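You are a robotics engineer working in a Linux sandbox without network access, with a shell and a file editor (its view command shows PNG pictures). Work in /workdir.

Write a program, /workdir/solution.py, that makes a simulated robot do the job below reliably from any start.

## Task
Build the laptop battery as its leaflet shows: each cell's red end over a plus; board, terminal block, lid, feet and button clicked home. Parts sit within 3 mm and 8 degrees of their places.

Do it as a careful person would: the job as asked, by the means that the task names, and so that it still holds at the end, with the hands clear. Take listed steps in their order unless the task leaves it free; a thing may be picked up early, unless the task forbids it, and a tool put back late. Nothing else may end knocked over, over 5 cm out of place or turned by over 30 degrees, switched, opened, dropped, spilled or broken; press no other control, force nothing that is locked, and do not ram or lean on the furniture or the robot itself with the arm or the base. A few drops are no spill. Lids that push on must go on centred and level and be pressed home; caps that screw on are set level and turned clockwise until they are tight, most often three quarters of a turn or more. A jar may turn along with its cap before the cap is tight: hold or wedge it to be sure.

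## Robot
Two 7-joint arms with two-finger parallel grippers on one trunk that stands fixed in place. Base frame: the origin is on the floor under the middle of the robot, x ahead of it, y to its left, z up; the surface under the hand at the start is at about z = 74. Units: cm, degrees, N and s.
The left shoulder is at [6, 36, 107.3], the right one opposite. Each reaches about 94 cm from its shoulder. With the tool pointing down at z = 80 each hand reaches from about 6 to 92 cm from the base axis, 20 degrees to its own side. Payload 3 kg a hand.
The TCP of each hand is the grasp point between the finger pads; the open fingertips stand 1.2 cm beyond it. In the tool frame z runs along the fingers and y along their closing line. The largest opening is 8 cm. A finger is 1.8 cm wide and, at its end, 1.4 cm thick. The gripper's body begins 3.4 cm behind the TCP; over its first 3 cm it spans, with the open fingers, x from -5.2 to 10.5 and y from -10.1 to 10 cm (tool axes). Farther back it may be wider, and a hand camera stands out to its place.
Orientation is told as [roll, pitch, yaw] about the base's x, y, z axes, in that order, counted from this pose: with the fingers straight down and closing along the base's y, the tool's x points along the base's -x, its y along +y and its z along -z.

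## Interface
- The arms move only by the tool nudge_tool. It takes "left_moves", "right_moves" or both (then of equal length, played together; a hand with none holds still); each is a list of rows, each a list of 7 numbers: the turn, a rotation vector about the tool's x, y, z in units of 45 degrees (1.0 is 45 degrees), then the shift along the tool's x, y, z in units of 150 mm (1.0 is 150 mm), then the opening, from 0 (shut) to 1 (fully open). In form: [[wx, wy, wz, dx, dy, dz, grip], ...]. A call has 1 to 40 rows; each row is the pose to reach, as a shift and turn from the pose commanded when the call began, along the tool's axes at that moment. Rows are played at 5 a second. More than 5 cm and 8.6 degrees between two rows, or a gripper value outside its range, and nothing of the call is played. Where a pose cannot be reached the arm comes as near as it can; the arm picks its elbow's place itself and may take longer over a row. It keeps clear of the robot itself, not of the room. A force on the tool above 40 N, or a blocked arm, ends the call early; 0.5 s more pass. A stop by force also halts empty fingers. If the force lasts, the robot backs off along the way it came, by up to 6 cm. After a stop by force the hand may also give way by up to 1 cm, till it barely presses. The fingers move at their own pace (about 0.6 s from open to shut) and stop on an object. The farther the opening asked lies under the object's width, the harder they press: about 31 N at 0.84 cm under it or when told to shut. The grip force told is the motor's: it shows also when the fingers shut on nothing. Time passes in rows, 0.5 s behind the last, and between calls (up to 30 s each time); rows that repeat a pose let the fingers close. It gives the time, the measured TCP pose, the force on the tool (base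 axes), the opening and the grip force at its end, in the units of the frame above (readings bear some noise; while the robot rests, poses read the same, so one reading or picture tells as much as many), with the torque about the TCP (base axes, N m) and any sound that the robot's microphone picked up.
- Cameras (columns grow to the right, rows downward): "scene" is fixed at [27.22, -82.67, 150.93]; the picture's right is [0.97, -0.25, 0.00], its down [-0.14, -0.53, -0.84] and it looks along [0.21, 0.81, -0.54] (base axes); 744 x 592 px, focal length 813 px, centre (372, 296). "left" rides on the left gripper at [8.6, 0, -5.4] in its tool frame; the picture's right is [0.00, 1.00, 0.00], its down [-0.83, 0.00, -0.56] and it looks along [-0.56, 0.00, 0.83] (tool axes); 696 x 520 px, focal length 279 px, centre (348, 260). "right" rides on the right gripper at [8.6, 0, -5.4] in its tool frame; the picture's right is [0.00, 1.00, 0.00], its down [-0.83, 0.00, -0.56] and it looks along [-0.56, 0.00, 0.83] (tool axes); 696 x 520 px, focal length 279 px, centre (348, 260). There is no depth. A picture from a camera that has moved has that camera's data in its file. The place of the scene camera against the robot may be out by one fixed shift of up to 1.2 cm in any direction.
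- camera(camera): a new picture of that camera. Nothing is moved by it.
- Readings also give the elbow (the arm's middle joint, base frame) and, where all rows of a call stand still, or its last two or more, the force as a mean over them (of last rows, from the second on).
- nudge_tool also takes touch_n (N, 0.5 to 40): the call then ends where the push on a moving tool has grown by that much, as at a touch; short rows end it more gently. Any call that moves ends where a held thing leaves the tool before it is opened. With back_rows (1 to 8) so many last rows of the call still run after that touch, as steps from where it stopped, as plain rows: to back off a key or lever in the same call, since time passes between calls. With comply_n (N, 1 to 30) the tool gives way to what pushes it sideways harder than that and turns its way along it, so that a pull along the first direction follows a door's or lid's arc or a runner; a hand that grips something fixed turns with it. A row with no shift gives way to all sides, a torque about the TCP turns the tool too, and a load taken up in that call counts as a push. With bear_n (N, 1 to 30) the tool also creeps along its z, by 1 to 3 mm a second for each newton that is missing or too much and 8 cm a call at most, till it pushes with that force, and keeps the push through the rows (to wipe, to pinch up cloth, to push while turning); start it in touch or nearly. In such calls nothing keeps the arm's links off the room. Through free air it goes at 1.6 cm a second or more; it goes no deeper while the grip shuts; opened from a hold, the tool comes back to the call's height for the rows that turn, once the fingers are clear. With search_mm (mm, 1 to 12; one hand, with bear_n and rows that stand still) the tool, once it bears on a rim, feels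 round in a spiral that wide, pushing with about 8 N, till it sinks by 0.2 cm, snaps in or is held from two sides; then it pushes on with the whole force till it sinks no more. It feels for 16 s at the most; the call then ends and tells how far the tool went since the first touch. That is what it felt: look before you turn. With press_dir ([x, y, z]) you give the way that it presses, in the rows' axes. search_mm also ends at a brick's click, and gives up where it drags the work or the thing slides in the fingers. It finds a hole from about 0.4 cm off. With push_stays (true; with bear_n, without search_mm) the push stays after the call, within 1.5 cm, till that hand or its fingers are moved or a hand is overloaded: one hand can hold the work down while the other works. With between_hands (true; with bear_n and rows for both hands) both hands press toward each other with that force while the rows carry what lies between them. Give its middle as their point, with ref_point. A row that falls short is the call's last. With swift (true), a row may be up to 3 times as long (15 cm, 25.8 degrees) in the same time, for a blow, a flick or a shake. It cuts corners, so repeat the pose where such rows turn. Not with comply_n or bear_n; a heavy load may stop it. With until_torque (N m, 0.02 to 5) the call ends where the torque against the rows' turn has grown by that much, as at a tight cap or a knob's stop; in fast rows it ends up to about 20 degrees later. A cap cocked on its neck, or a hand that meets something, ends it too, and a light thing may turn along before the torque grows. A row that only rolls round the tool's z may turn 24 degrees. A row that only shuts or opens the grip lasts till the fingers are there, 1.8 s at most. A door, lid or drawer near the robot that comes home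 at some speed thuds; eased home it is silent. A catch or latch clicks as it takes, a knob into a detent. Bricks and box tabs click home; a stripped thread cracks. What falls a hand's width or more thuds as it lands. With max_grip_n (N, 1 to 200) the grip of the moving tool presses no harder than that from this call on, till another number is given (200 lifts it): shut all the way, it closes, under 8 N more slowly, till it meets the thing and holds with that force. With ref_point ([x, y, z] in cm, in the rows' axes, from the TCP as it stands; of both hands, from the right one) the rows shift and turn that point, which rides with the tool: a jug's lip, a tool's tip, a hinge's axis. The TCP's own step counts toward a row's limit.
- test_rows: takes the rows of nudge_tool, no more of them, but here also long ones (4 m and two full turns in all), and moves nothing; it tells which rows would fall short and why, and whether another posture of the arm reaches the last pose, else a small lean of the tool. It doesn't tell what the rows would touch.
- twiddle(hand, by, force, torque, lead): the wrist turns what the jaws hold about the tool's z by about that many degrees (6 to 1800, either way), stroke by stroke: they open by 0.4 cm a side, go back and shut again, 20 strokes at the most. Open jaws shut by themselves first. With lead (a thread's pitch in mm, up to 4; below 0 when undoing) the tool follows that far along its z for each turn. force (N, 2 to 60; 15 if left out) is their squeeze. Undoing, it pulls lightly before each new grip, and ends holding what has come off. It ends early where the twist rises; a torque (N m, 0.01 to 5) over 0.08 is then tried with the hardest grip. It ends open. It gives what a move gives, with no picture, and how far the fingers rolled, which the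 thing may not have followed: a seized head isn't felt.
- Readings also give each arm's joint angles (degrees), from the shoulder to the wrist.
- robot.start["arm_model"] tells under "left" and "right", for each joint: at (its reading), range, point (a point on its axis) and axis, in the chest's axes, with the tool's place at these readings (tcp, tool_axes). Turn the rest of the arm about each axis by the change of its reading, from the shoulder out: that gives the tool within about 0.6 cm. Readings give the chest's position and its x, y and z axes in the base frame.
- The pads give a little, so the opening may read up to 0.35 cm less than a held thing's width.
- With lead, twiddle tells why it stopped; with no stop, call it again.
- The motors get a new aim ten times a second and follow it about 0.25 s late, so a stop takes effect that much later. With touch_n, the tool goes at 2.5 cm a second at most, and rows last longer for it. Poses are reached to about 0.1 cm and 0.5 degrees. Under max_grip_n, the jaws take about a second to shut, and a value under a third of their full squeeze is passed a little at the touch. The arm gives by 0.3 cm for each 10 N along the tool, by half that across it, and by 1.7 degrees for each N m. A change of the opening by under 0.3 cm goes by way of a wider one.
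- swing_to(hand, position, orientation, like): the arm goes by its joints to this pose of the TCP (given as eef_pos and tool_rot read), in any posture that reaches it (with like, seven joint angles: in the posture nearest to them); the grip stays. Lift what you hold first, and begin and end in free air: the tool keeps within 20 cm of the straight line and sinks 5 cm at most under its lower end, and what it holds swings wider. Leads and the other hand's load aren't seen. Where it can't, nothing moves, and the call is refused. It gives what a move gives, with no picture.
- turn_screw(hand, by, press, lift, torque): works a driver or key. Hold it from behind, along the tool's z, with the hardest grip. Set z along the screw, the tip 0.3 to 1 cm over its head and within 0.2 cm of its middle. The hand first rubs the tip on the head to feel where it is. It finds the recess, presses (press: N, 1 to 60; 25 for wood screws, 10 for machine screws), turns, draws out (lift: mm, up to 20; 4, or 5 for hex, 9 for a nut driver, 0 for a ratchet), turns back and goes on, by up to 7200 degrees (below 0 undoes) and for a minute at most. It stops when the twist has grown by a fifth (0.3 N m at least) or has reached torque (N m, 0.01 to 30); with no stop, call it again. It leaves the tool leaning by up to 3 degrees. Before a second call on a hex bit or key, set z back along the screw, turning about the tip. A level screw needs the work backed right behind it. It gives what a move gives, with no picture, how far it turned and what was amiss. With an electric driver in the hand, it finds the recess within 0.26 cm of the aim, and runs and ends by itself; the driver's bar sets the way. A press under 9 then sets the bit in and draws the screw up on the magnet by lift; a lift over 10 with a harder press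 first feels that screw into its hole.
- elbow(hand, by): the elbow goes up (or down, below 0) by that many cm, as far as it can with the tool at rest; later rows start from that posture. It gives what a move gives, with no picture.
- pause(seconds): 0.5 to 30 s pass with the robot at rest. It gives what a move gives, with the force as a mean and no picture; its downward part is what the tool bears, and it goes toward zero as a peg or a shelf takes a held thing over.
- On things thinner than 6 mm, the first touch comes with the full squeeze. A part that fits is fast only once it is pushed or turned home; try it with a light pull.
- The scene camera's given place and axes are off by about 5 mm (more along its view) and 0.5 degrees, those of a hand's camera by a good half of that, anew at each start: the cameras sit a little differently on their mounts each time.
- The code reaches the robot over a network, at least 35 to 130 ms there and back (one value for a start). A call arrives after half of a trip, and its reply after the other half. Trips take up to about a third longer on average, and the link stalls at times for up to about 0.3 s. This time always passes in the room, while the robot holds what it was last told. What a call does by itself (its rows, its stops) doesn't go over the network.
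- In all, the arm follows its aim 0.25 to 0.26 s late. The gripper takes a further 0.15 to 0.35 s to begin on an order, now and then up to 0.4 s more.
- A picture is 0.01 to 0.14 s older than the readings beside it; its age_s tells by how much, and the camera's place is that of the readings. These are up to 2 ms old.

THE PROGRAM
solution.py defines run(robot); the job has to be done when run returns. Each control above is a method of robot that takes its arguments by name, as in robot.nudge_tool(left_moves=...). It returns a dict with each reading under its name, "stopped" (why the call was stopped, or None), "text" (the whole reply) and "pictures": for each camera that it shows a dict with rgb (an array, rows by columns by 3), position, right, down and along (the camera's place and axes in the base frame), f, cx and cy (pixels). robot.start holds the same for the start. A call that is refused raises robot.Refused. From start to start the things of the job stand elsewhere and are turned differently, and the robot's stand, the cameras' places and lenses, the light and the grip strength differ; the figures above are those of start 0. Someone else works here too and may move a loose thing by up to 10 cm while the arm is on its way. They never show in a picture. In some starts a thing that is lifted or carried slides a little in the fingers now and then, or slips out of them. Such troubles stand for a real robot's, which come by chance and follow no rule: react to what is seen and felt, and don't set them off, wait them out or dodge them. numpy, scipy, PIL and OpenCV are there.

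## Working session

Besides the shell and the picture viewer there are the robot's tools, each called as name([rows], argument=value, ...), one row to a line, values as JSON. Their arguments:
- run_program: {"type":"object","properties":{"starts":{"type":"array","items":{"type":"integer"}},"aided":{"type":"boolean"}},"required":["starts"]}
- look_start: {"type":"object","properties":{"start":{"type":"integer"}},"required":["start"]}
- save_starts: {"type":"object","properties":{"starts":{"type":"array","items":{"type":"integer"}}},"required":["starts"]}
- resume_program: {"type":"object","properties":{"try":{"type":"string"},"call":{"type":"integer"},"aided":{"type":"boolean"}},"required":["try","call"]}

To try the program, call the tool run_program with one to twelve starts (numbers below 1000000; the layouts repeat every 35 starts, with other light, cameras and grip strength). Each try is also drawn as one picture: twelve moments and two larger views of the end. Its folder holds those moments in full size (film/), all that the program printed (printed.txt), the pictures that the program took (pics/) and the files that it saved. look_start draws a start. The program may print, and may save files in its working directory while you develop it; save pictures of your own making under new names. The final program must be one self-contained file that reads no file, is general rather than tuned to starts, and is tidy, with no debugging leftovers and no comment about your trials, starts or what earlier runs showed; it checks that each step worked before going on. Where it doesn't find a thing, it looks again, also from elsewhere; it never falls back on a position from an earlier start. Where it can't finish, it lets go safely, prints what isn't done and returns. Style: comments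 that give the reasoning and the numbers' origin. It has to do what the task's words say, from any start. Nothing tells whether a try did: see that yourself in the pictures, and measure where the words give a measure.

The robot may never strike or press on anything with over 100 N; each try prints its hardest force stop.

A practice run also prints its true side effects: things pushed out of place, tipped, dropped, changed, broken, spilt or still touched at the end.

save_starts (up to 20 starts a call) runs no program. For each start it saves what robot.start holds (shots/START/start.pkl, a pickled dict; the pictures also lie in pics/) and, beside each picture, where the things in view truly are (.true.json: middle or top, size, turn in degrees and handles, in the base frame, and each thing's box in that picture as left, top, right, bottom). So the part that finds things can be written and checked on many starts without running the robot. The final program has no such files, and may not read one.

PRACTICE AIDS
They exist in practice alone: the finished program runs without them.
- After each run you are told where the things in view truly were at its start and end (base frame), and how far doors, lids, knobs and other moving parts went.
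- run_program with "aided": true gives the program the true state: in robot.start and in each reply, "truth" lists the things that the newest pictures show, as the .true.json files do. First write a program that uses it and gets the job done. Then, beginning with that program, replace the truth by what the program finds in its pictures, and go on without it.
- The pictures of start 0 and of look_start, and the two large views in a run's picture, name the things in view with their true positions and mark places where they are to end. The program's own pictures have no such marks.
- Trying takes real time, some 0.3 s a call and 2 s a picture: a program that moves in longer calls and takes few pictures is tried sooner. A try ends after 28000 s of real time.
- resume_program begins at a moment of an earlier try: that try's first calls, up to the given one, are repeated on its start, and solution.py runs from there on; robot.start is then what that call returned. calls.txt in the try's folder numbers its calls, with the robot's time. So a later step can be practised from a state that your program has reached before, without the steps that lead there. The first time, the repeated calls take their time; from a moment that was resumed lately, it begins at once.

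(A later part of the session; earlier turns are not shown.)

```bash
cd /workdir && ls && cat mk && wc -l dev/src/*.py dev/harness.py
```

```text
dev
lg
mk
out
pics
runs
shots
solution.py
start0
#!/bin/sh
cd /workdir; cat dev/src/*.py $1 dev/harness.py > solution.py; python -m pyflakes solution.py 2>/dev/null; python -c "import ast;ast.parse(open('solution.py').read())"
  116 dev/src/10_geometry.py
  164 dev/src/20_kinds.py
  175 dev/src/30_arm.py
  128 dev/src/40_views.py
   87 dev/src/50_tray.py
  127 dev/src/60_fitting.py
  118 dev/src/65_search.py
  180 dev/src/70_bench.py
  245 dev/src/80_planner.py
  135 dev/src/85_hand.py
  208 dev/src/90_job.py
   55 dev/harness.py
 1738 total
```

```bash
cd /workdir && cat dev/src/10_geometry.py dev/src/20_kinds.py dev/src/30_arm.py
```

```text
import itertools
from dataclasses import dataclass, replace
from functools import cache, cached_property

import cv2
import numpy as np
from numpy.linalg import inv, norm
from scipy.optimize import least_squares
from scipy.spatial.transform import Rotation


class Setback(Exception):
    """A step did not work; the caller looks again and tries anew."""


# ---------------------------------------------------------------------------
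# Geometry. Poses are 4 x 4 matrices; lengths are in cm, angles in degrees.
# ---------------------------------------------------------------------------

UP = np.array([0.0, 0.0, 1.0])


def shift(x=0.0, y=0.0, z=0.0):
    pose = np.eye(4)
    pose[:3, 3] = x, y, z
    return pose


def turn(x=0.0, y=0.0, z=0.0):
    """The pose that turns by this rotation vector."""
    pose = np.eye(4)
    pose[:3, :3] = cv2.Rodrigues(np.radians([x, y, z]))[0]
    return pose


def nudged(pose, change):
    """The pose shifted by change[:3] and turned by change[3:], in its own axes."""
    return pose @ shift(*change[:3]) @ turn(*change[3:])


def difference(pose, other):
    """The change for which nudged(pose, change) gives other."""
    step = inv(pose) @ other
    return np.r_[step[:3, 3], Rotation.from_matrix(step[:3, :3]).as_rotvec(degrees=True)]


def place_of(pose):
    return pose[:3, 3]


def yaw_of(pose):
    return np.degrees(np.arctan2(pose[1, 0], pose[0, 0]))


def carry(pose, points):
    """Points given in the pose's frame, told in the outer frame."""
    return np.asarray(points, float) @ pose[:3, :3].T + pose[:3, 3]


def unit(vectors):
    return vectors / np.maximum(norm(vectors, axis=-1, keepdims=True), 1e-9)


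def angle_between(a, b):
    return np.degrees(np.arctan2(norm(np.cross(a, b)), np.dot(a, b)))


def swing(a, b):
    """The shortest rotation vector that takes direction a to direction b."""
    return unit(np.cross(a, b)) * angle_between(a, b)


QUARTER_TURNS = (turn(), turn(x=90), turn(x=-90), turn(y=90), turn(y=-90), turn(y=180))


def face_up(pose):
    """Which of the quarter turns brings the frame's z nearest to upright."""
    return int(np.argmax([(pose @ quarter)[2, 2] for quarter in QUARTER_TURNS]))


def levelled(pose):
    """The nearest pose that has an axis exactly upright."""
    place, top = place_of(pose), (pose @ QUARTER_TURNS[face_up(pose)])[:3, 2]
    return shift(*place) @ turn(*swing(top, UP)) @ shift(*-place) @ pose


def wrap(degrees):
    return (degrees + 180.0) % 360.0 - 180.0


def box(pose, x, y, z):
    """The box with these (low, high) spans in the pose's frame, as (middle pose, half sizes)."""
    spans = np.array([x, y, z], float)
    return pose @ shift(*spans.mean(1)), abs(spans[:, 1] - spans[:, 0]) / 2


def corners(solid):
    middle, half = solid
    return carry(middle, np.array(list(itertools.product((-1, 1), repeat=3))) * half)


def gaps(these, those):
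    """Gap between each of these boxes and each of those (below 0: overlap), by separating axes."""
    a, half_a = (np.array(column) for column in zip(*these))
    b, half_b = (np.array(column) for column in zip(*those))
    relative = inv(a)[:, None] @ b[None]
    axes_b = relative[..., :3, :3].swapaxes(-1, -2)
    axes_a = np.broadcast_to(np.eye(3), axes_b.shape)
    mixed = np.cross(axes_a[..., :, None, :], axes_b[..., None, :, :]).reshape(len(a), len(b), 9, 3)
    axes = unit(np.concatenate([axes_a, axes_b, mixed + 1e-7], axis=2))
    apart = abs(axes @ relative[..., :3, 3:])
    reach_a = abs(axes) @ half_a[:, None, :, None]
    reach_b = abs(axes @ relative[..., :3, :3]) @ half_b[None, :, :, None]
    return (apart - reach_a - reach_b).max(axis=(2, 3))


# ---------------------------------------------------------------------------
# What the things look like. Sizes and marks were measured in close pictures;
# each frame sits at the thing's middle, with z up as it is built in.
# ---------------------------------------------------------------------------

# Tints: log(red / green) and log(blue / green), counted from those of the table top.
GREEN, RED, ORANGE, GOLD = (-0.62, -0.12), (0.95, 0.0), (0.55, -0.55), (0.15, -0.45)
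BLUE, PALE_BLUE, GREY, WHITE = (-0.3, 0.4), (-0.18, 0.25), (-0.07, 0.13), (-0.04, 0.06)

UPRIGHT = np.eye(4)
HALF_TURNS = (UPRIGHT, turn(z=180))
ALL_HALF_TURNS = HALF_TURNS + (turn(x=180), turn(y=180))
TOPPLED = (turn(y=90), turn(y=-90))


def rectangle(x, y):
    return np.array([(x[0], y[0]), (x[1], y[0]), (x[1], y[1]), (x[0], y[1])], float)


def circle(radius):
    angles = np.linspace(0, 2 * np.pi, 32, endpoint=False)
    return radius * np.c_[np.cos(angles), np.sin(angles)]


def sides_of(outline, height):
    """Start, end and outward normal of each side of a counter-clockwise outline."""
    points = np.c_[outline, np.full(len(outline), height)]
    return [(a, b, unit(np.cross(b - a, UP))) for a, b in zip(points, np.roll(points, -1, 0))]


# An edge is (start, end, normal of one face, normal of the other, whether it shows as a line
# also where it is not part of the silhouette).
def prism(outline, height):
    sides = sides_of(outline, -height / 2)
    edges = [(a, b, out, -UP, True) for a, b, out in sides]
    edges += [(a, b, out, UP, True) for a, b, out in sides_of(outline, height / 2)]
    return edges + [(a, a + height * UP, out, sides[i - 1][2], len(outline) == 4)
                    for i, (a, _, out) in enumerate(sides)]


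def cuboid(x, y, z):
    return prism(rectangle((-x / 2, x / 2), (-y / 2, y / 2)), z)


def drawn(outline, height):
    """A mark on the upper face."""
    return [(a, b, UP, UP, True) for a, b, _ in sides_of(outline, height)]


def band(outline, height):
    """A line around the sides."""
    return [(a, b, out, out, True) for a, b, out in sides_of(outline, height)]


def turned(edges, *turns):
    return [(*carry(pose, edge[:4]), edge[4]) for pose in turns for edge in edges]


@dataclass(eq=False)
class Kind:
    name: str
    size: tuple
    tints: tuple
    edges: list                   # a little inside the size, as the corners are rounded
    postures: tuple = (UPRIGHT,)  # how it can rest, the usual way first
    twins: tuple = HALF_TURNS     # turns after which it fits its place just as well
    axis: int = None              # the axis of a round thing
    pinch: tuple = (1,)           # along which of its axes the fingers have room at its place
    bite: float = 0.0             # how far below its top the fingertips can reach there

    @cached_property
    def half(self):
        return np.array(self.size) / 2

    @cached_property
    def dots(self):
        """Points along the edges: place, direction, the two faces' normals, whether always shown."""
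        spacing = 0.14 + max(self.size) / 120
        dots = []
        for a, b, one, other, line in self.edges:
            count = max(1, round(norm(b - a) / spacing))
            dots += [(a + (b - a) * (i + 0.5) / count, unit(b - a), (one, other), line)
                     for i in range(count)]
        return [np.array(column) for column in zip(*dots)]

    @cached_property
    def core(self):
        """Points well inside it, which any view sees in its tints."""
        return np.array(list(itertools.product((-0.6, -0.2, 0.2, 0.6), repeat=3))) * self.half

    def likeness(self, tones):
        """1 for its own tints, falling to 0; strong tints vary more with the light."""
        return np.max([np.exp(-0.5 * ((tones[..., 1:] - tint) ** 2).sum(-1)
                              / (0.05 + 0.3 * norm(tint)) ** 2) for tint in self.tints], axis=0)

    def extent(self, pose, direction=UP):
        """How far it reaches from its middle along this direction."""
        share = abs(direction @ pose[:3, :3]) * self.half
        if self.axis is None:
            return share.sum()
        return share[self.axis] + norm(np.delete(share, self.axis))


NICKEL = [(0.6, -2.25), (0.6, -1.15), (0.3, -1.15), (0.3, 1.15), (0.6, 1.15), (0.6, 2.25)]
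NICKEL = np.r_[NICKEL, np.negative(NICKEL)]
LID_TOP = 0.63
TRAY_RIM = 1.93        # the tray's frame lies on the table, under the middle pair of pluses
PLUSES = np.array([(x, y, 1.12) for x in (-7.2, 0.0, 7.2) for y in (-1.7, 1.7)])
PLUS = np.concatenate([carry(turn(z=yaw), [(0.6, -0.17, 0), (0.6, 0.17, 0), (0.17, 0.17, 0)])
                       for yaw in (0, 90, 180, 270)])

PLATE = Kind("contact plate", (0.48, 5.2, 1.86), (WHITE,),
             cuboid(0.44, 5.17, 1.8) + turned(drawn(NICKEL, 0.24), *TOPPLED),
             (UPRIGHT, turn(y=90)), ALL_HALF_TURNS, pinch=(0, 1), bite=0.85)
CELL = Kind("cell", (6.5, 1.8, 1.8), (GREEN, RED),
            turned(prism(circle(0.89), 6.38) + band(circle(0.89), 2.13), turn(y=90)),
            twins=(UPRIGHT,), axis=0, bite=1.3)
BOARD = Kind("board", (0.4, 4.4, 1.8), (GREEN,), cuboid(0.16, 4.38, 1.78),
             (UPRIGHT, turn(y=90)), bite=0.75)
BLOCK = Kind("terminal block", (1.0, 3.6, 2.35), (BLUE,), cuboid(0.98, 3.56, 2.24),
             (UPRIGHT, turn(y=90), turn(x=90)), bite=1.1)
LID = Kind("lid", (27.2, 5.8, 1.26), (GREY,),
           cuboid(27.16, 5.78, 1.22) + drawn(rectangle((-3.22, 6.02), (-2.12, 2.12)), LID_TOP)
           + drawn(rectangle((-7.51, -4.89), (-0.82, 0.82)), 0.91)   # the button's socket
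           + drawn(rectangle((-7.24, -5.16), (-0.54, 0.54)), 0.89)
           + drawn(rectangle((11.84, 12.97), (-1.88, 1.88)), 0.6),   # the window
           twins=(UPRIGHT,), bite=1.0)
SOCKET = Kind("socket", (2.62, 1.64, 0.29), (GREY,), [], pinch=(0,), bite=0.25)
SOCKET_AT = (-6.2, 0.0, LID_TOP + 0.145)
FOOT = Kind("foot", (1.6, 1.6, 0.95), (GREY,), prism(circle(0.79), 0.92),
            (UPRIGHT, turn(y=90)), tuple(turn(z=yaw) for yaw in range(0, 360, 45)),
            axis=2, pinch=(0, 1), bite=0.65)
BUTTON = Kind("button", (2.0, 1.0, 1.26), (ORANGE,), cuboid(1.97, 0.98, 1.2),
              (UPRIGHT, turn(x=90), turn(y=90)), pinch=(1, 0), bite=0.7)
TRAY = Kind("tray", (27.2, 5.8, 2 * TRAY_RIM), (GREY,),
            drawn(rectangle((-13.56, 13.64), (-2.9, 2.9)), TRAY_RIM - 0.03)
            + drawn(rectangle((-13.29, 13.37), (-2.66, 2.66)), TRAY_RIM)
            + drawn(rectangle((11.66, 13.2), (-2.03, 2.03)), 1.68)   # the block's socket
            + [edge for plus in PLUSES for edge in drawn((PLUS + plus)[:, :2], plus[2])])
STAND = Kind("board stand", (20.0, 7.0, 0.5), (PALE_BLUE,), cuboid(19.9, 6.9, 0.5))
REST = Kind("cell rest", (8.4, 24.0, 0.4), (WHITE,), cuboid(8.4, 24.0, 0.4))
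LEAFLET = Kind("leaflet", (42.0, 29.7, 0.3), (WHITE,), cuboid(42.0, 29.7, 0.3), (turn(x=60),))


@dataclass(eq=False)
class Seat:
    """Where a part belongs, in the frame of what it is built into."""
    kind: Kind
    host: Kind
    place: tuple
    entry: float           # how high above its place it first meets its neighbours
    click: bool = False


# The leaflet's steps. A cell's frame has x towards its red end, and so towards its plus.
SEATS = [*(Seat(PLATE, TRAY, (x, 0, 2.03), 0.85) for x in (-12.97, -5.78, 1.4, 8.58)),
         *(Seat(CELL, TRAY, (x, y, 2.0), 1.9) for x in (-9.4, -2.2, 5.0) for y in (1.67, -1.67)),
         Seat(BOARD, TRAY, (10.36, 0, 2.0), 0.75, click=True),
         Seat(BLOCK, TRAY, (12.44, 0, 2.28), 0.75, click=True),
         Seat(LID, TRAY, (0.04, 0, 2.63), 1.5, click=True),
         *(Seat(FOOT, LID, (x, 0, LID_TOP + 0.48), 0.6, click=True) for x in (-10.8, 8.4)),
         Seat(BUTTON, LID, (-6.2, 0, LID_TOP + 0.63), 0.35, click=True)]


# ---------------------------------------------------------------------------
# The arm. The kit lies before the left shoulder, so the left hand does the
# whole job and only one camera has to be calibrated.
# ---------------------------------------------------------------------------

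FINGERS_DOWN = np.diag([-1.0, 1.0, -1.0, 1.0])  # the tool's axes at roll = pitch = yaw = 0
FULL_OPENING = 8.0
TIP = 1.24             # the fingertips touch the table with the TCP this high above it
FINGER_HALF = 0.9      # half a finger's width
CAMERA_AT = np.array([8.6, 0.0, -5.4])  # in the tool's frame, as the task gives it
WRIST_BACK = 20.7      # the wrist centre lies this far behind the TCP (from arm_model) ...
WRIST_ASIDE = 8.8      # ... and this far from the tool's axis
UPPER_ARM, FOREARM = 32.7, 39.3
ROW_TURN = 7.5         # a row may turn by 8.6 degrees
ROWS_PER_CALL = 22     # keeps a call's whole turn under 180 degrees


def tool_pose(position, yaw=0.0, pitch=0.0):
    """Fingers down, turned by yaw, then tipped about the closing line (above 0: camera up)."""
    return shift(*position) @ turn(z=yaw) @ turn(y=pitch) @ FINGERS_DOWN


def finger_boxes(tool, opening):
    """Both fingertips, then the wider finger roots."""
    half = opening / 2
    tips = [box(tool, (-FINGER_HALF, FINGER_HALF), (s * half, s * (half + 1.45)), (-1.3, TIP))
            for s in (-1, 1)]
    roots = [box(tool, (-1.05, 1.05), (s * (half + 0.6), s * (half + 2.7)), (-3.4, -1.1))
             for s in (-1, 1)]
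    return tips + roots


def body_boxes(tool):
    """Gripper body, its side box, the camera and the last link, as the other hand saw them."""
    return [box(tool, (-2.3, 2.3), (-10.4, 10.4), (-13.0, -3.4)),
            box(tool, (-5.3, 0.0), (-1.8, 1.8), (-8.6, -4.6)),
            box(tool, (0.0, 11.2), (-1.5, 1.5), (-10.0, -5.1)),
            box(tool, (-4.6, 4.6), (-4.6, 4.6), (-30.0, -11.0))]


class Arm:
    """One arm, moved to poses given in the base frame."""

    def __init__(self, robot, side):
        self.robot, self.side = robot, side
        self.reply = robot.start
        self.aim = self.pose
        self.opening = min(self.width, FULL_OPENING)
        self.sounds = []
        model = robot.start["arm_model"][side]
        self.shoulder = np.add(robot.start["chest position"], model["point"][0])

    def reading(self, name):
        return np.array(self.reply[f"{self.side}_{name}"], float)

    @property
    def pose(self):
        roll, pitch, yaw = self.reading("tool_rot")
        return (shift(*self.reading("eef_pos")) @ turn(z=yaw) @ turn(y=pitch) @ turn(x=roll)
                @ FINGERS_DOWN)

    @property
    def width(self):
        return float(self.reading("width"))

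    @property
    def clicked(self):
        """Whether a catch was heard to snap in, and not to pop out again since."""
        heard = " ".join(self.sounds)
        return heard.rfind("snap") > heard.rfind("pop")

    def bearing(self, position):
        x, y = (position - self.shoulder)[:2]
        return np.degrees(np.arctan2(y, x))

    def coordinates(self, tool):
        """Place, lean and yaw, the yaw counted so that no turn crosses the last joint's stop."""
        lean = swing(-UP, tool[:3, 2])
        yaw = yaw_of(turn(*-lean) @ tool @ FINGERS_DOWN)
        middle = self.bearing(place_of(tool)) - 45  # that joint runs from -209 to 119
        return np.r_[place_of(tool), lean, middle + wrap(yaw - middle)]

    def wrist(self, tool):
        """Frame at the wrist centre: z along the tool, x towards the shoulder."""
        along = tool[:3, 2]
        behind = place_of(tool) - WRIST_BACK * along
        level = unit((self.shoulder - behind) * [1, 1, 0])
        inward = unit(level - along * (level @ along))
        frame = shift(*(behind + WRIST_ASIDE * inward))
        frame[:3, :3] = np.c_[inward, np.cross(along, inward), along]
        return frame

    def bend(self, wrist):
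        """The angle from the forearm to the tool, with the elbow up; below 0 if out of reach."""
        home = self.shoulder - place_of(wrist)
        span = norm(home)
        if not 24.0 < span < UPPER_ARM + FOREARM - 1.3:
            return -1.0
        rise = np.arcsin(home[2] / span) + np.arccos(
            (span ** 2 + FOREARM ** 2 - UPPER_ARM ** 2) / (2 * span * FOREARM))
        to_elbow = unit(home * [1, 1, 0]) * np.cos(rise) + UP * np.sin(rise)
        return np.degrees(np.arctan2(to_elbow @ wrist[:3, 0], -to_elbow @ wrist[:3, 2]))

    def reaches(self, tool):
        """A quick check that elbow, wrist and last joint stay some degrees inside their ranges."""
        twist = self.coordinates(tool)[6] - self.bearing(place_of(tool))
        return self.bend(self.wrist(tool)) > 0 and -190 < twist < 105

    def wrist_box(self, tool):
        """A nearly straight wrist may swing out to either side of the tool."""
        wrist = self.wrist(tool)
        half = 6 + WRIST_ASIDE * (1 - ramp(self.bend(wrist), 15, 40))
        return box(wrist, (-9, 6), (-half, half), (-9, 6))

    def raise_elbow(self):
        """Each turn of the hand lets the elbow drift aside; on top it is farthest from the wall."""
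        elbow, hand = self.reading("elbow"), place_of(self.pose)
        if abs(np.cross(unit((hand - self.shoulder) * [1, 1, 0]), elbow - self.shoulder)[2]) > 4:
            self.reply = self.robot.elbow(hand=self.side, by=10)
            self.aim = self.pose

    def line(self, start, goal, step):
        """Evenly spaced poses from start (left out) to goal."""
        a, b = self.coordinates(start), self.coordinates(goal)
        count = int(max(norm(b[:3] - a[:3]) / step, norm(b[3:] - a[3:]) / ROW_TURN)) + 1
        return [shift(*c[:3]) @ turn(*c[3:6]) @ turn(z=c[6]) @ FINGERS_DOWN
                for c in np.linspace(a, b, count + 1)[1:]]

    def rows(self, poses):
        changes = [difference(self.aim, pose) for pose in poses]
        rows = [np.r_[c[3:] / 45, c[:3] / 15, self.opening / FULL_OPENING] for c in changes]
        return {f"{self.side}_moves": np.array(rows).tolist()}

    def play(self, poses, trust=0.4, **options):
        """Play one call and return why it stopped early, if it did.

        Rows count from the commanded pose, which is not reported. Our estimate of it is
        drawn towards each reading by `trust`, which also works off what friction leaves.
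        """
        self.reply = self.robot.nudge_tool(**self.rows(poses), **options)
        if self.reply.get("heard"):
            self.sounds.append(str(self.reply["heard"]))
        miss = difference(poses[-1], self.pose)
        on_course = norm(miss[:3]) < 0.2 and norm(miss[3:]) < 0.8 and not self.reply["stopped"]
        self.aim = nudged(poses[-1], miss * (trust if on_course else 1.0))
        return self.reply["stopped"]

    def move(self, goal, step=4.0, rest=0, **options):
        """Go straight to goal and rest there for some rows; return why it stopped, if it did."""
        poses = self.line(self.aim, goal, step)
        while len(poses) > ROWS_PER_CALL:
            stopped = self.play(poses[:ROWS_PER_CALL - 4], **options)
            if stopped or norm(difference(poses[ROWS_PER_CALL - 5], self.pose)[:3]) > 2.0:
                return stopped or "fell short"
            poses = self.line(self.aim, goal, step)
        return self.play(poses + [goal] * rest, **options)

    def settle(self, goal, within=0.04):
        """Repeat a pose until the reading agrees with it; one move leaves about 0.1 cm."""
        for _ in range(5):
            miss = difference(goal, self.pose)
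            if norm(miss[:2]) < within and abs(miss[2]) < 2 * within and norm(miss[3:]) < 8 * within:
                return
            if self.move(goal, rest=1, trust=0.6):
                raise Setback("the hand met something")

    def set_opening(self, opening, **options):
        self.opening = float(np.clip(opening, 0.0, FULL_OPENING))
        return self.play([self.aim] * 3, trust=0.0, **options)

    def could_follow(self, poses):
        """Ask the robot itself whether it reaches these poses, one after the other."""
        return "fall short" not in self.robot.test_rows(**self.rows(poses))["text"]
```

```bash
cd /workdir && cat dev/src/40_views.py dev/src/50_tray.py dev/src/60_fitting.py dev/src/65_search.py
```

```text
# ---------------------------------------------------------------------------
# Pictures
# ---------------------------------------------------------------------------

OPPONENT = np.array([[0.25, 1, 0], [0.5, -1, -1], [0.25, 0, 1]], np.float32)


def sample(image, pixels):
    """Bilinear values of the image at an array of (column, row) places; 0 outside it."""
    flat = pixels.reshape(-1, 2).astype(np.float32)
    width = 1024  # cv2.remap takes maps of fewer than 32767 rows and columns
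    padded = np.pad(flat, ((0, width - len(flat) % width), (0, 0))).reshape(-1, width, 2)
    values = cv2.remap(image, padded, None, cv2.INTER_LINEAR)
    depth = image.shape[2:]
    return values.reshape(-1, *depth)[:len(flat)].reshape(*pixels.shape[:-1], *depth)


def blur(image, sigma):
    return cv2.GaussianBlur(image, (0, 0), sigma)


def slopes(image):
    """Change per pixel along the columns and along the rows."""
    return (cv2.Sobel(image, cv2.CV_32F, 1, 0, scale=1 / 8),
            cv2.Sobel(image, cv2.CV_32F, 0, 1, scale=1 / 8))


def ramp(value, low, high):
    return np.clip((value - low) / (high - low), 0.0, 1.0)


def peaks(score, radius, least, count):
    """(row, column) of the highest local maxima."""
    score = score.astype(np.float32)
    around = cv2.dilate(score, np.ones((2 * radius + 1,) * 2, np.uint8))
    found = np.argwhere((score >= around) & (score > least))
    return [tuple(at) for at in found[np.argsort(-score[tuple(found.T)])][:count]]


def plane_grid(frame, x, y, pitch):
    """Points of the frame's xy plane: x grows along the columns, y along the rows."""
    xs, ys = np.meshgrid(np.arange(x[0], x[1] + 1e-6, pitch), np.arange(y[0], y[1] + 1e-6, pitch))
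    return carry(frame, np.dstack([xs, ys, np.zeros_like(xs)]))


def camera_pose(picture):
    pose = shift(*picture["position"])
    axes = np.c_[picture["right"], picture["down"], picture["along"]]
    pose[:3, :3] = Rotation.from_matrix(axes).as_matrix()
    return pose


def tones_of(rgb):
    """Log brightness, log(red / green), log(blue / green): a shadow changes only the first."""
    return np.log(rgb + 8) @ OPPONENT


def behind(eye, points, solids):
    """Which of the points one of these boxes hides from the eye."""
    middles, halves = (np.array(column) for column in zip(*solids))
    into = inv(middles)[:, :3]
    start = into @ np.append(eye, 1)
    rays = into[..., :3] @ (points - eye).T + 1e-9
    near, far = (-halves - start)[..., None] / rays, (halves - start)[..., None] / rays
    enters, leaves = np.minimum(near, far).max(1), np.maximum(near, far).min(1)
    return ((enters < leaves) & (enters < 1) & (leaves > 0)).any(0)


@dataclass
class Camera:
    mount: np.ndarray      # its pose in the tool's frame
    table_tone: float = 0.0


class View:
    """A picture of the hand camera, with the tool's pose and opening when it was taken."""

    def __init__(self, picture, tool, opening, camera):
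        self.fine_rgb = blur(np.array(picture["rgb"], np.uint16) * 256, 0.6)
        self.focal = picture["f"]
        self.centre = np.array([picture["cx"], picture["cy"]]) - 0.5
        self.tool, self.camera = tool, camera
        self.fingers = finger_boxes(tool, opening)

    @property
    def eye(self):
        return place_of(self.tool @ self.camera.mount)

    def project(self, points):
        local = carry(inv(self.tool @ self.camera.mount), points)
        return local[..., :2] / np.maximum(local[..., 2:], 0.01) * self.focal + self.centre

    @cached_property
    def framed(self):
        mask = np.zeros(self.fine_rgb.shape[:2], np.uint8)
        mask[6:-44, 6:-6] = 1  # the gripper's body can fill the last rows
        return mask

    @cached_property
    def unhidden(self):
        """1 where the hand's own fingers are not in the way."""
        mask = self.framed.copy()
        for solid in self.fingers:
            outline = cv2.convexHull(self.project(corners(solid)).round().astype(np.int32))
            cv2.fillConvexPoly(mask, outline, 0)
        return cv2.erode(mask, np.ones((7, 7), np.uint8))

    def shows(self, points):
        return sample(self.unhidden, self.project(points)) > 0

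    def worth(self, points):
        """How much it tells about these points of a level plane: most where it looks straight down."""
        rays = np.float32(self.eye - points)
        distance = np.sqrt(np.einsum("...i,...i", rays, rays))
        return self.shows(points) * (rays[..., 2] / distance) ** 10 / distance

    def sees(self, points, screens=()):
        """Like shows, but exact also between the fingers, and with other boxes in the way."""
        return (sample(self.framed, self.project(points)) > 0) & ~behind(
            self.eye, points, [*self.fingers, *screens])

    def rgb_at(self, points):
        return sample(self.fine_rgb, self.project(points)) / np.float32(256)

    def tones_at(self, points):
        return tones_of(self.rgb_at(points)) - self.camera.table_tone


# ---------------------------------------------------------------------------
# Finding the tray by its six red pluses, which also calibrate the camera
# ---------------------------------------------------------------------------

TABLE_ABOUT = 74.0     # given with the task; the calibration refines it


def spot_tray(view):
    """The tray's rough frame, if six red marks in this picture form its pattern."""
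    pitch = 0.15
    x, y, _ = view.eye
    grid = plane_grid(shift(x, y, TABLE_ABOUT + PLUSES[0, 2]), (-25, 40), (-40, 40), pitch)
    redness = view.tones_at(grid)[..., 1]
    seen = cv2.erode(view.shows(grid).astype(np.uint8), np.ones((9, 9), np.uint8))
    marks = (blur(redness, 0.25 / pitch) - blur(redness, 0.8 / pitch)) * seen
    best, best_score = None, 0.04
    for at in peaks(marks, 6, best_score, 80):
        # The kit faces the robot, with the tray's terminal end to the right.
        for yaw in np.arange(-150.0, -30.0, 1.0):
            frame = shift(*grid[at]) @ turn(z=yaw) @ shift(*-PLUSES[2])
            score = sample(marks, (carry(frame, PLUSES) - grid[0, 0])[:, :2] / pitch).min()
            if score > best_score:
                best, best_score = frame, score
    return best


def plus_pixel(view, tray, plus):
    """The pixel at the middle of this plus, or None where it is not in plain view."""
    ray = carry(inv(tray), view.eye) - plus
    if abs(ray[1]) > 0.36 * ray[2]:  # from farther aside, the tray's wall hides an arm of it
        return None
    middle, pitch = plus, 0.04
    for _ in range(3):
        grid = plane_grid(shift(*middle), (-1, 1), (-1, 1), pitch)
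        if not view.shows(carry(tray, grid)).all():
            return None
        rgb = view.rgb_at(carry(tray, grid))
        redness = (rgb[..., 0] - rgb[..., 1]) / (rgb[..., 0] + rgb[..., 1] + 10)
        ground, top = np.percentile(redness, (40, 95))
        if top - ground < 0.1:
            return None
        weight = ramp((redness - ground) / (top - ground), 0.3, 0.7)
        middle = (grid * weight[..., None]).sum((0, 1)) / weight.sum()
    whole = 0.55 < weight.sum() * pitch ** 2 < 1.0  # a plus covers 0.75 square cm
    return view.project(carry(tray, middle)) if whole else None


def plus_sightings(views, tray):
    found = [(view, plus, plus_pixel(view, tray, plus)) for view in views for plus in PLUSES]
    return [sighting for sighting in found if sighting[2] is not None]


def calibrate(views, tray):
    """Set the camera's true mount from views at several yaws and pitches; return the tray's frame."""
    camera = views[0].camera
    given = camera.mount

    def unpack(values):
        return nudged(tray, np.r_[values[:3], 0, 0, values[3]]), nudged(given, values[4:])

    def misses(values):
        frame, camera.mount = unpack(values)
        errors = [view.project(carry(frame, plus)) - pixel for view, plus, pixel in sightings]
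        return np.r_[np.ravel(errors), 0.3 * values[4:]]  # the mount is near the given one

    values = np.zeros(10)
    for _ in range(3):
        sightings = plus_sightings(views, unpack(values)[0])
        if len(sightings) < 2 * len(views):
            raise Setback("too few pluses are in view")
        values = least_squares(misses, values, loss="soft_l1", f_scale=0.3, diff_step=None).x
        errors = misses(values)
    if np.median(abs(errors)) > 0.6:
        raise Setback("the views of the pluses disagree")
    return unpack(values)[0]


def table_tone(views, tray):
    """The commonest tone around the tray, by mean shift from its yellower half."""
    points = plane_grid(tray, (-30, 30), (-20, 15), 0.5).reshape(-1, 3)
    tones = np.concatenate([tones_of(view.rgb_at(points))[view.shows(points)] for view in views])
    tone = np.median(tones[tones[:, 2] < np.median(tones[:, 2])], axis=0)
    for _ in range(5):
        tone = tones[norm((tones - tone)[:, 1:], axis=1) < 0.04].mean(0)
    return tone


# ---------------------------------------------------------------------------
# Fitting a thing's edges to one or more views
# ---------------------------------------------------------------------------

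FAINT = 0.02           # change per pixel that half counts as an edge: five times the grain
TAP = 0.5              # pixels between the samples across an edge
DOTS_PER_CLUE = 5.0    # neighbouring dots err alike, so this many count as one measurement


@dataclass(eq=False)
class Part:
    kind: Kind
    pose: np.ndarray
    support: float = 0.0   # share of its edges that the views show
    tint: float = 0.0      # how well its colour agrees

    @property
    def place(self):
        return place_of(self.pose)

    @property
    def solid(self):
        return self.pose, self.kind.half

    @property
    def kernel(self):
        """A box that no other thing can share."""
        return self.pose, 0.3 * self.kind.half

    @property
    def score(self):
        return self.support * ramp(self.tint, 0.05, 0.45)


def outline_in(view, kind, pose, screens):
    """The dots that this view sees: place, direction along and across the edge, weight, whether
    on the silhouette (there `across` points outward). All in the thing's own frame."""
    points, along, faces, line = kind.dots
    rays = unit(carry(inv(pose), view.eye) - points)
    facing = np.einsum("nfi,ni->nf", faces, rays) > 0
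    rim = facing[:, 0] != facing[:, 1]
    shown = rim | (line & facing.all(1))
    shown[shown] = view.sees(carry(pose, points[shown]), screens)
    across = np.cross(along, rays)
    across *= np.where((across * faces.sum(1)).sum(1) < 0, -1, 1)[:, None]
    return points[shown], along[shown], unit(across[shown]), norm(across[shown], axis=1), rim[shown]


def edge_evidence(view, kind, pose, screens, taps):
    """For each dot: how edge-like the picture is at these pixel offsets across it, how those
    offsets change with the pose, the offset of its middle tap, and its weight."""
    points, along, across, weight, rim = outline_in(view, kind, pose, screens)
    moved = view.project(carry(pose, points + 0.01 * across)) - view.project(carry(pose, points))
    pixel = 0.01 / norm(moved, axis=1, keepdims=True)
    # Staggering the taps lets their rounding average out over the dots.
    stagger = (np.arange(len(points)) * 0.618 % 1 - 0.5) * TAP
    line = points[:, None] + (stagger[:, None] + taps)[..., None] * (across * pixel)[:, None]
    one, other = (view.rgb_at(carry(pose, line + side * (along * pixel)[:, None])) for side in (-1, 1))
    rgb = (one + other) / 2
    level = rgb.mean(-1) + 8
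    step = norm(np.gradient(rgb, TAP, axis=1) @ OPPONENT, axis=-1)
    askew = norm((one - other) / 2 @ OPPONENT, axis=-1)
    evidence = np.maximum(step ** 2 - 3 * askew ** 2, 0) / (step ** 2 + (FAINT * level) ** 2)
    evidence *= (step > np.roll(step, 1, 1)) & (step >= np.roll(step, -1, 1))
    # On the silhouette, the thing's tint has to lie on the inner side.
    like = kind.likeness(tones_of(rgb) - view.camera.table_tone)
    inner, outer = np.roll(like, 3, 1), np.roll(like, -4, 1)
    evidence[rim] *= (0.3 + 0.7 * ramp(inner - 0.5 * outer, 0.0, 0.4))[rim]
    evidence[:, :4] = evidence[:, -4:] = 0
    slope = np.c_[across, np.radians(np.cross(points, across))] / pixel
    return evidence, slope, stagger, weight


def fit(kind, guess, views, slack, screens=(), reaches=(12, 8, 5)):
    """The part near this pose whose edges agree best with the views.

    `slack` is how far off the guess may be: a matrix that turns six standard normal numbers into
    a change of pose. Many such changes slide towards the nearest edges, and the best one wins;
    each round looks for edges within its reach, in pixels.
    """
    random = np.random.default_rng(0)
    best, support = np.zeros(6), 0.0
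    for reach in reaches:
        pose = nudged(guess, slack @ best)
        taps = np.arange(-reach, reach + TAP / 2, TAP)
        found = [edge_evidence(view, kind, pose, screens, taps) for view in views]
        evidence, slope, stagger, weight = (np.concatenate(column) for column in zip(*found))
        if weight.sum() < 12:
            return Part(kind, pose)
        slope = slope @ slack
        tries = best + random.normal(size=(2 + (reach - 5) * 12, 6)) * (reach - 5) / (reaches[0] - 4)
        tries[0] = best

        def at(table):
            index = np.rint(((tries - best) @ slope.T - stagger + reach) / TAP).astype(int)
            return table[np.arange(len(table)), np.clip(index, 0, len(taps) - 1)]

        for width in (reach / 6, 0.8):
            near = np.exp(-0.5 * ((taps[:, None] - taps) / width) ** 2)
            mass = evidence @ near + 1e-6
            pull = (evidence * taps) @ near / mass + (stagger + slope @ best)[:, None]
            for _ in range(5):
                trust = at(mass / (mass + 0.2)) * weight / (DOTS_PER_CLUE * (width / 2) ** 2)
                normal = (trust[:, None] * slope.T) @ slope + np.eye(6)
                tries = np.linalg.solve(normal, ((trust * at(pull)) @ slope)[..., None])[..., 0]
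        agreement = np.minimum(at(mass), 1) @ weight
        winner = np.argmax(agreement / DOTS_PER_CLUE - (tries ** 2).sum(1) / 2)
        best, support = tries[winner], agreement[winner] / weight.sum()
    pose = nudged(guess, slack @ best)
    return Part(kind, pose, support, np.mean(kind.likeness(tones_on(views, pose, kind.core, screens))))


def tones_on(views, pose, points, screens=()):
    """The tones in which the views see these points of a thing (the table's, if none does)."""
    points = carry(pose, points)
    tones = np.concatenate([view.tones_at(points)[view.sees(points, screens)] for view in views])
    return tones if len(tones) else np.zeros((1, 3))


def lying_slack(kind, pose, aside, up, lean, yaw):
    """Slack for a thing at rest, given along and about the level and upright axes."""
    slack = np.kron(np.eye(2), pose[:3, :3].T) * [aside, aside, up, lean, lean, yaw]
    if kind.axis is not None:
        slack[3 + kind.axis] = 0
    return slack


# ---------------------------------------------------------------------------
# Searching the table
# ---------------------------------------------------------------------------

class Chart:
    """A level plane as several views show it together; each point mostly from right above."""

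    def __init__(self, views, frame, x, y, pitch):
        self.origin, self.pitch = frame @ shift(x[0], y[0]), pitch
        grid = plane_grid(frame, x, y, pitch)
        self.xs = x[0] + pitch * np.arange(grid.shape[1])
        self.ys = y[0] + pitch * np.arange(grid.shape[0])
        total = np.zeros((*grid.shape[:2], 6), np.float32)
        rough = np.array([view.worth(grid[::10, ::10]) for view in views])
        for view, matters in zip(views, rough > 0.15 * rough.max(0)):
            if not matters.any():
                continue
            patch = tuple(slice(max(10 * at.min() - 10, 0), 10 * at.max() + 11) for at in matters.nonzero())
            tones = view.tones_at(grid[patch]).astype(np.float32)
            dx, dy = slopes(tones - 0.7 * blur(tones, 3))  # which takes out soft shadows
            xx, yy, xy = (np.einsum("ijk,ijk->ij", a, b) for a, b in ((dx, dx), (dy, dy), (dx, dy)))
            power = xx + yy + 0.5 * blur(xx + yy, 3) + (FAINT / 2) ** 2
            # Twice an edge's angle, so that dark to light counts the same as light to dark.
            layers = np.dstack([tones, (xx - yy) / power, 2 * xy / power, np.ones_like(power)])
            total[patch] += layers * view.worth(grid[patch])[..., None]
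        weight = total[..., 5:] + 1e-12
        self.tones, self.seen = total[..., :3] / weight, weight[..., 0] > 1e-5
        self.grain = blur(total[..., 3:5] / weight, 0.8)

    def places(self, pixels):
        return carry(self.origin, np.c_[np.asarray(pixels) * self.pitch, np.zeros(len(pixels))])


def top_outline(kind, posture):
    """The outline seen from above, as four sides: its height, points and outward normals."""
    x, y, z = abs(posture[:3, :3]) @ kind.half
    if kind.axis is not None and abs(posture[2, kind.axis]) > 0.5:
        return 2 * z, circle(x).reshape(4, 8, 2), circle(1.0).reshape(4, 8, 2)
    share = np.linspace(0.1, 0.9, 8)[:, None]
    sides = sides_of(rectangle((-x, x), (-y, y)), 0)
    points = np.array([a + (b - a) * share for a, b, _ in sides])
    normals = np.array([[out] * len(share) for _, _, out in sides])
    return 2 * z if kind.axis is None else z, points[..., :2], normals[..., :2]


def outline_matches(chart, kind, posture, allowed, count):
    """(score, place, yaw) where the chart shows this outline with the kind's tint in it."""
    _, outline, normals = top_outline(kind, posture)
    like = (kind.likeness(chart.tones) * chart.seen).astype(np.float32)
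    # A plate may stand on the white cell rest, so it has to stand out by brightness instead.
    standing_out = 3 * chart.tones[..., 0] if kind is PLATE else like
    busy = blur(norm(chart.grain, axis=-1), 6) > (0.12 if max(kind.size) < 10 else 0.0)
    spots = np.argwhere((busy & (blur(like, 1.5) > 0.12))[::2, ::2])[:, ::-1] * 2
    spots = spots[allowed(chart.places(spots))]
    best, best_yaw = np.zeros((2, *like.shape), np.float32)

    def around(image, points, yaw):
        offsets = np.rint(points @ turn(z=yaw)[:2, :2].T / chart.pitch).astype(int)
        strides = (1, like.shape[1])
        index = (spots @ strides)[:, None, None] + offsets @ strides
        return image.reshape(like.size, *image.shape[2:]).take(index, axis=0, mode="clip")

    # One step of the yaw moves the outline's ends by 2.5 pixels.
    for yaw in np.arange(0.0, 180.0, min(15.0, np.degrees(2.5 * chart.pitch / max(kind.half)))):
        doubled = 2 * (np.arctan2(normals[..., 1], normals[..., 0]) + np.radians(yaw))
        wanted = np.float32(np.dstack([np.cos(doubled), np.sin(doubled)]))
        sides = np.einsum("nsij,sij->ns", around(chart.grain, outline, yaw), wanted) / 8
        inner, outer = 0.7 * outline[:, 1::5], (outline + 3.5 * chart.pitch * normals)[:, 1::5]
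        contrast = around(standing_out, inner, yaw) - around(standing_out, outer, yaw)
        sides += 0.4 * np.clip(contrast, -0.7, 0.7).mean(2)
        tinted = ramp(around(like, inner, yaw).mean((1, 2)), 0.05, 0.5)
        score = (sides.mean(1) + sides.min(1)) / 2 * tinted
        better = score > best[spots[:, 1], spots[:, 0]]
        at = spots[better, 1], spots[better, 0]
        best[at], best_yaw[at] = score[better], yaw
    return [(best[at], chart.places([at[::-1]])[0], best_yaw[at]) for at in peaks(best, 4, 0.08, count)]


def nearest_views(views, place, count=5):
    showing = [view for view in views if view.shows(place[None])[0]]
    return sorted(showing, key=lambda view: norm((view.eye - place) * [1, 1, 0.5]))[:count]


def right_way_round(kind, pose, views, screens=()):
    """Of the poses with this same outline, the one whose marks lie where the views see them."""
    def tone(twin, points):
        return np.mean(tones_on(views, pose @ twin, np.array(points), screens), axis=0)

    if kind is CELL:
        return pose @ max(HALF_TURNS, key=lambda twin: tone(twin, [(2.2, 0, 0), (2.8, 0, 0)])[1])
    if kind is LID:  # the white label reaches farther towards the window
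        label_end = [(x, y, LID_TOP) for x in (4.0, 4.7, 5.4) for y in (-1.5, 0, 1.5)]
        return pose @ max(HALF_TURNS, key=lambda twin: tone(twin, label_end)[0])
    return pose


class Sweep:
    """Some views of one area of the table, which is given by its spans in the frame."""

    def __init__(self, views, frame, x, y):
        self.views, self.frame, self.spans = views, frame, (x, y)
        self.charts = {}

    def chart(self, height, pitch):
        key = round(height * 2) / 2, pitch
        if key not in self.charts:
            self.charts[key] = Chart(self.views, self.frame @ shift(z=key[0]), *self.spans, pitch)
        return self.charts[key]

    def guesses(self, kind, posture, floor, allowed, count):
        """(score, rough pose) where such a thing may rest on a floor this high above the table."""
        pitch = 0.25 if max(kind.size) > 10 else 0.1
        chart = self.chart(floor + top_outline(kind, posture)[0], pitch)
        height = self.frame[2, 3] + floor + kind.extent(posture)
        return [(score, shift(*place[:2], height) @ turn(z=yaw_of(self.frame) + yaw) @ posture)
                for score, place, yaw in outline_matches(chart, kind, posture, allowed, count)]
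```

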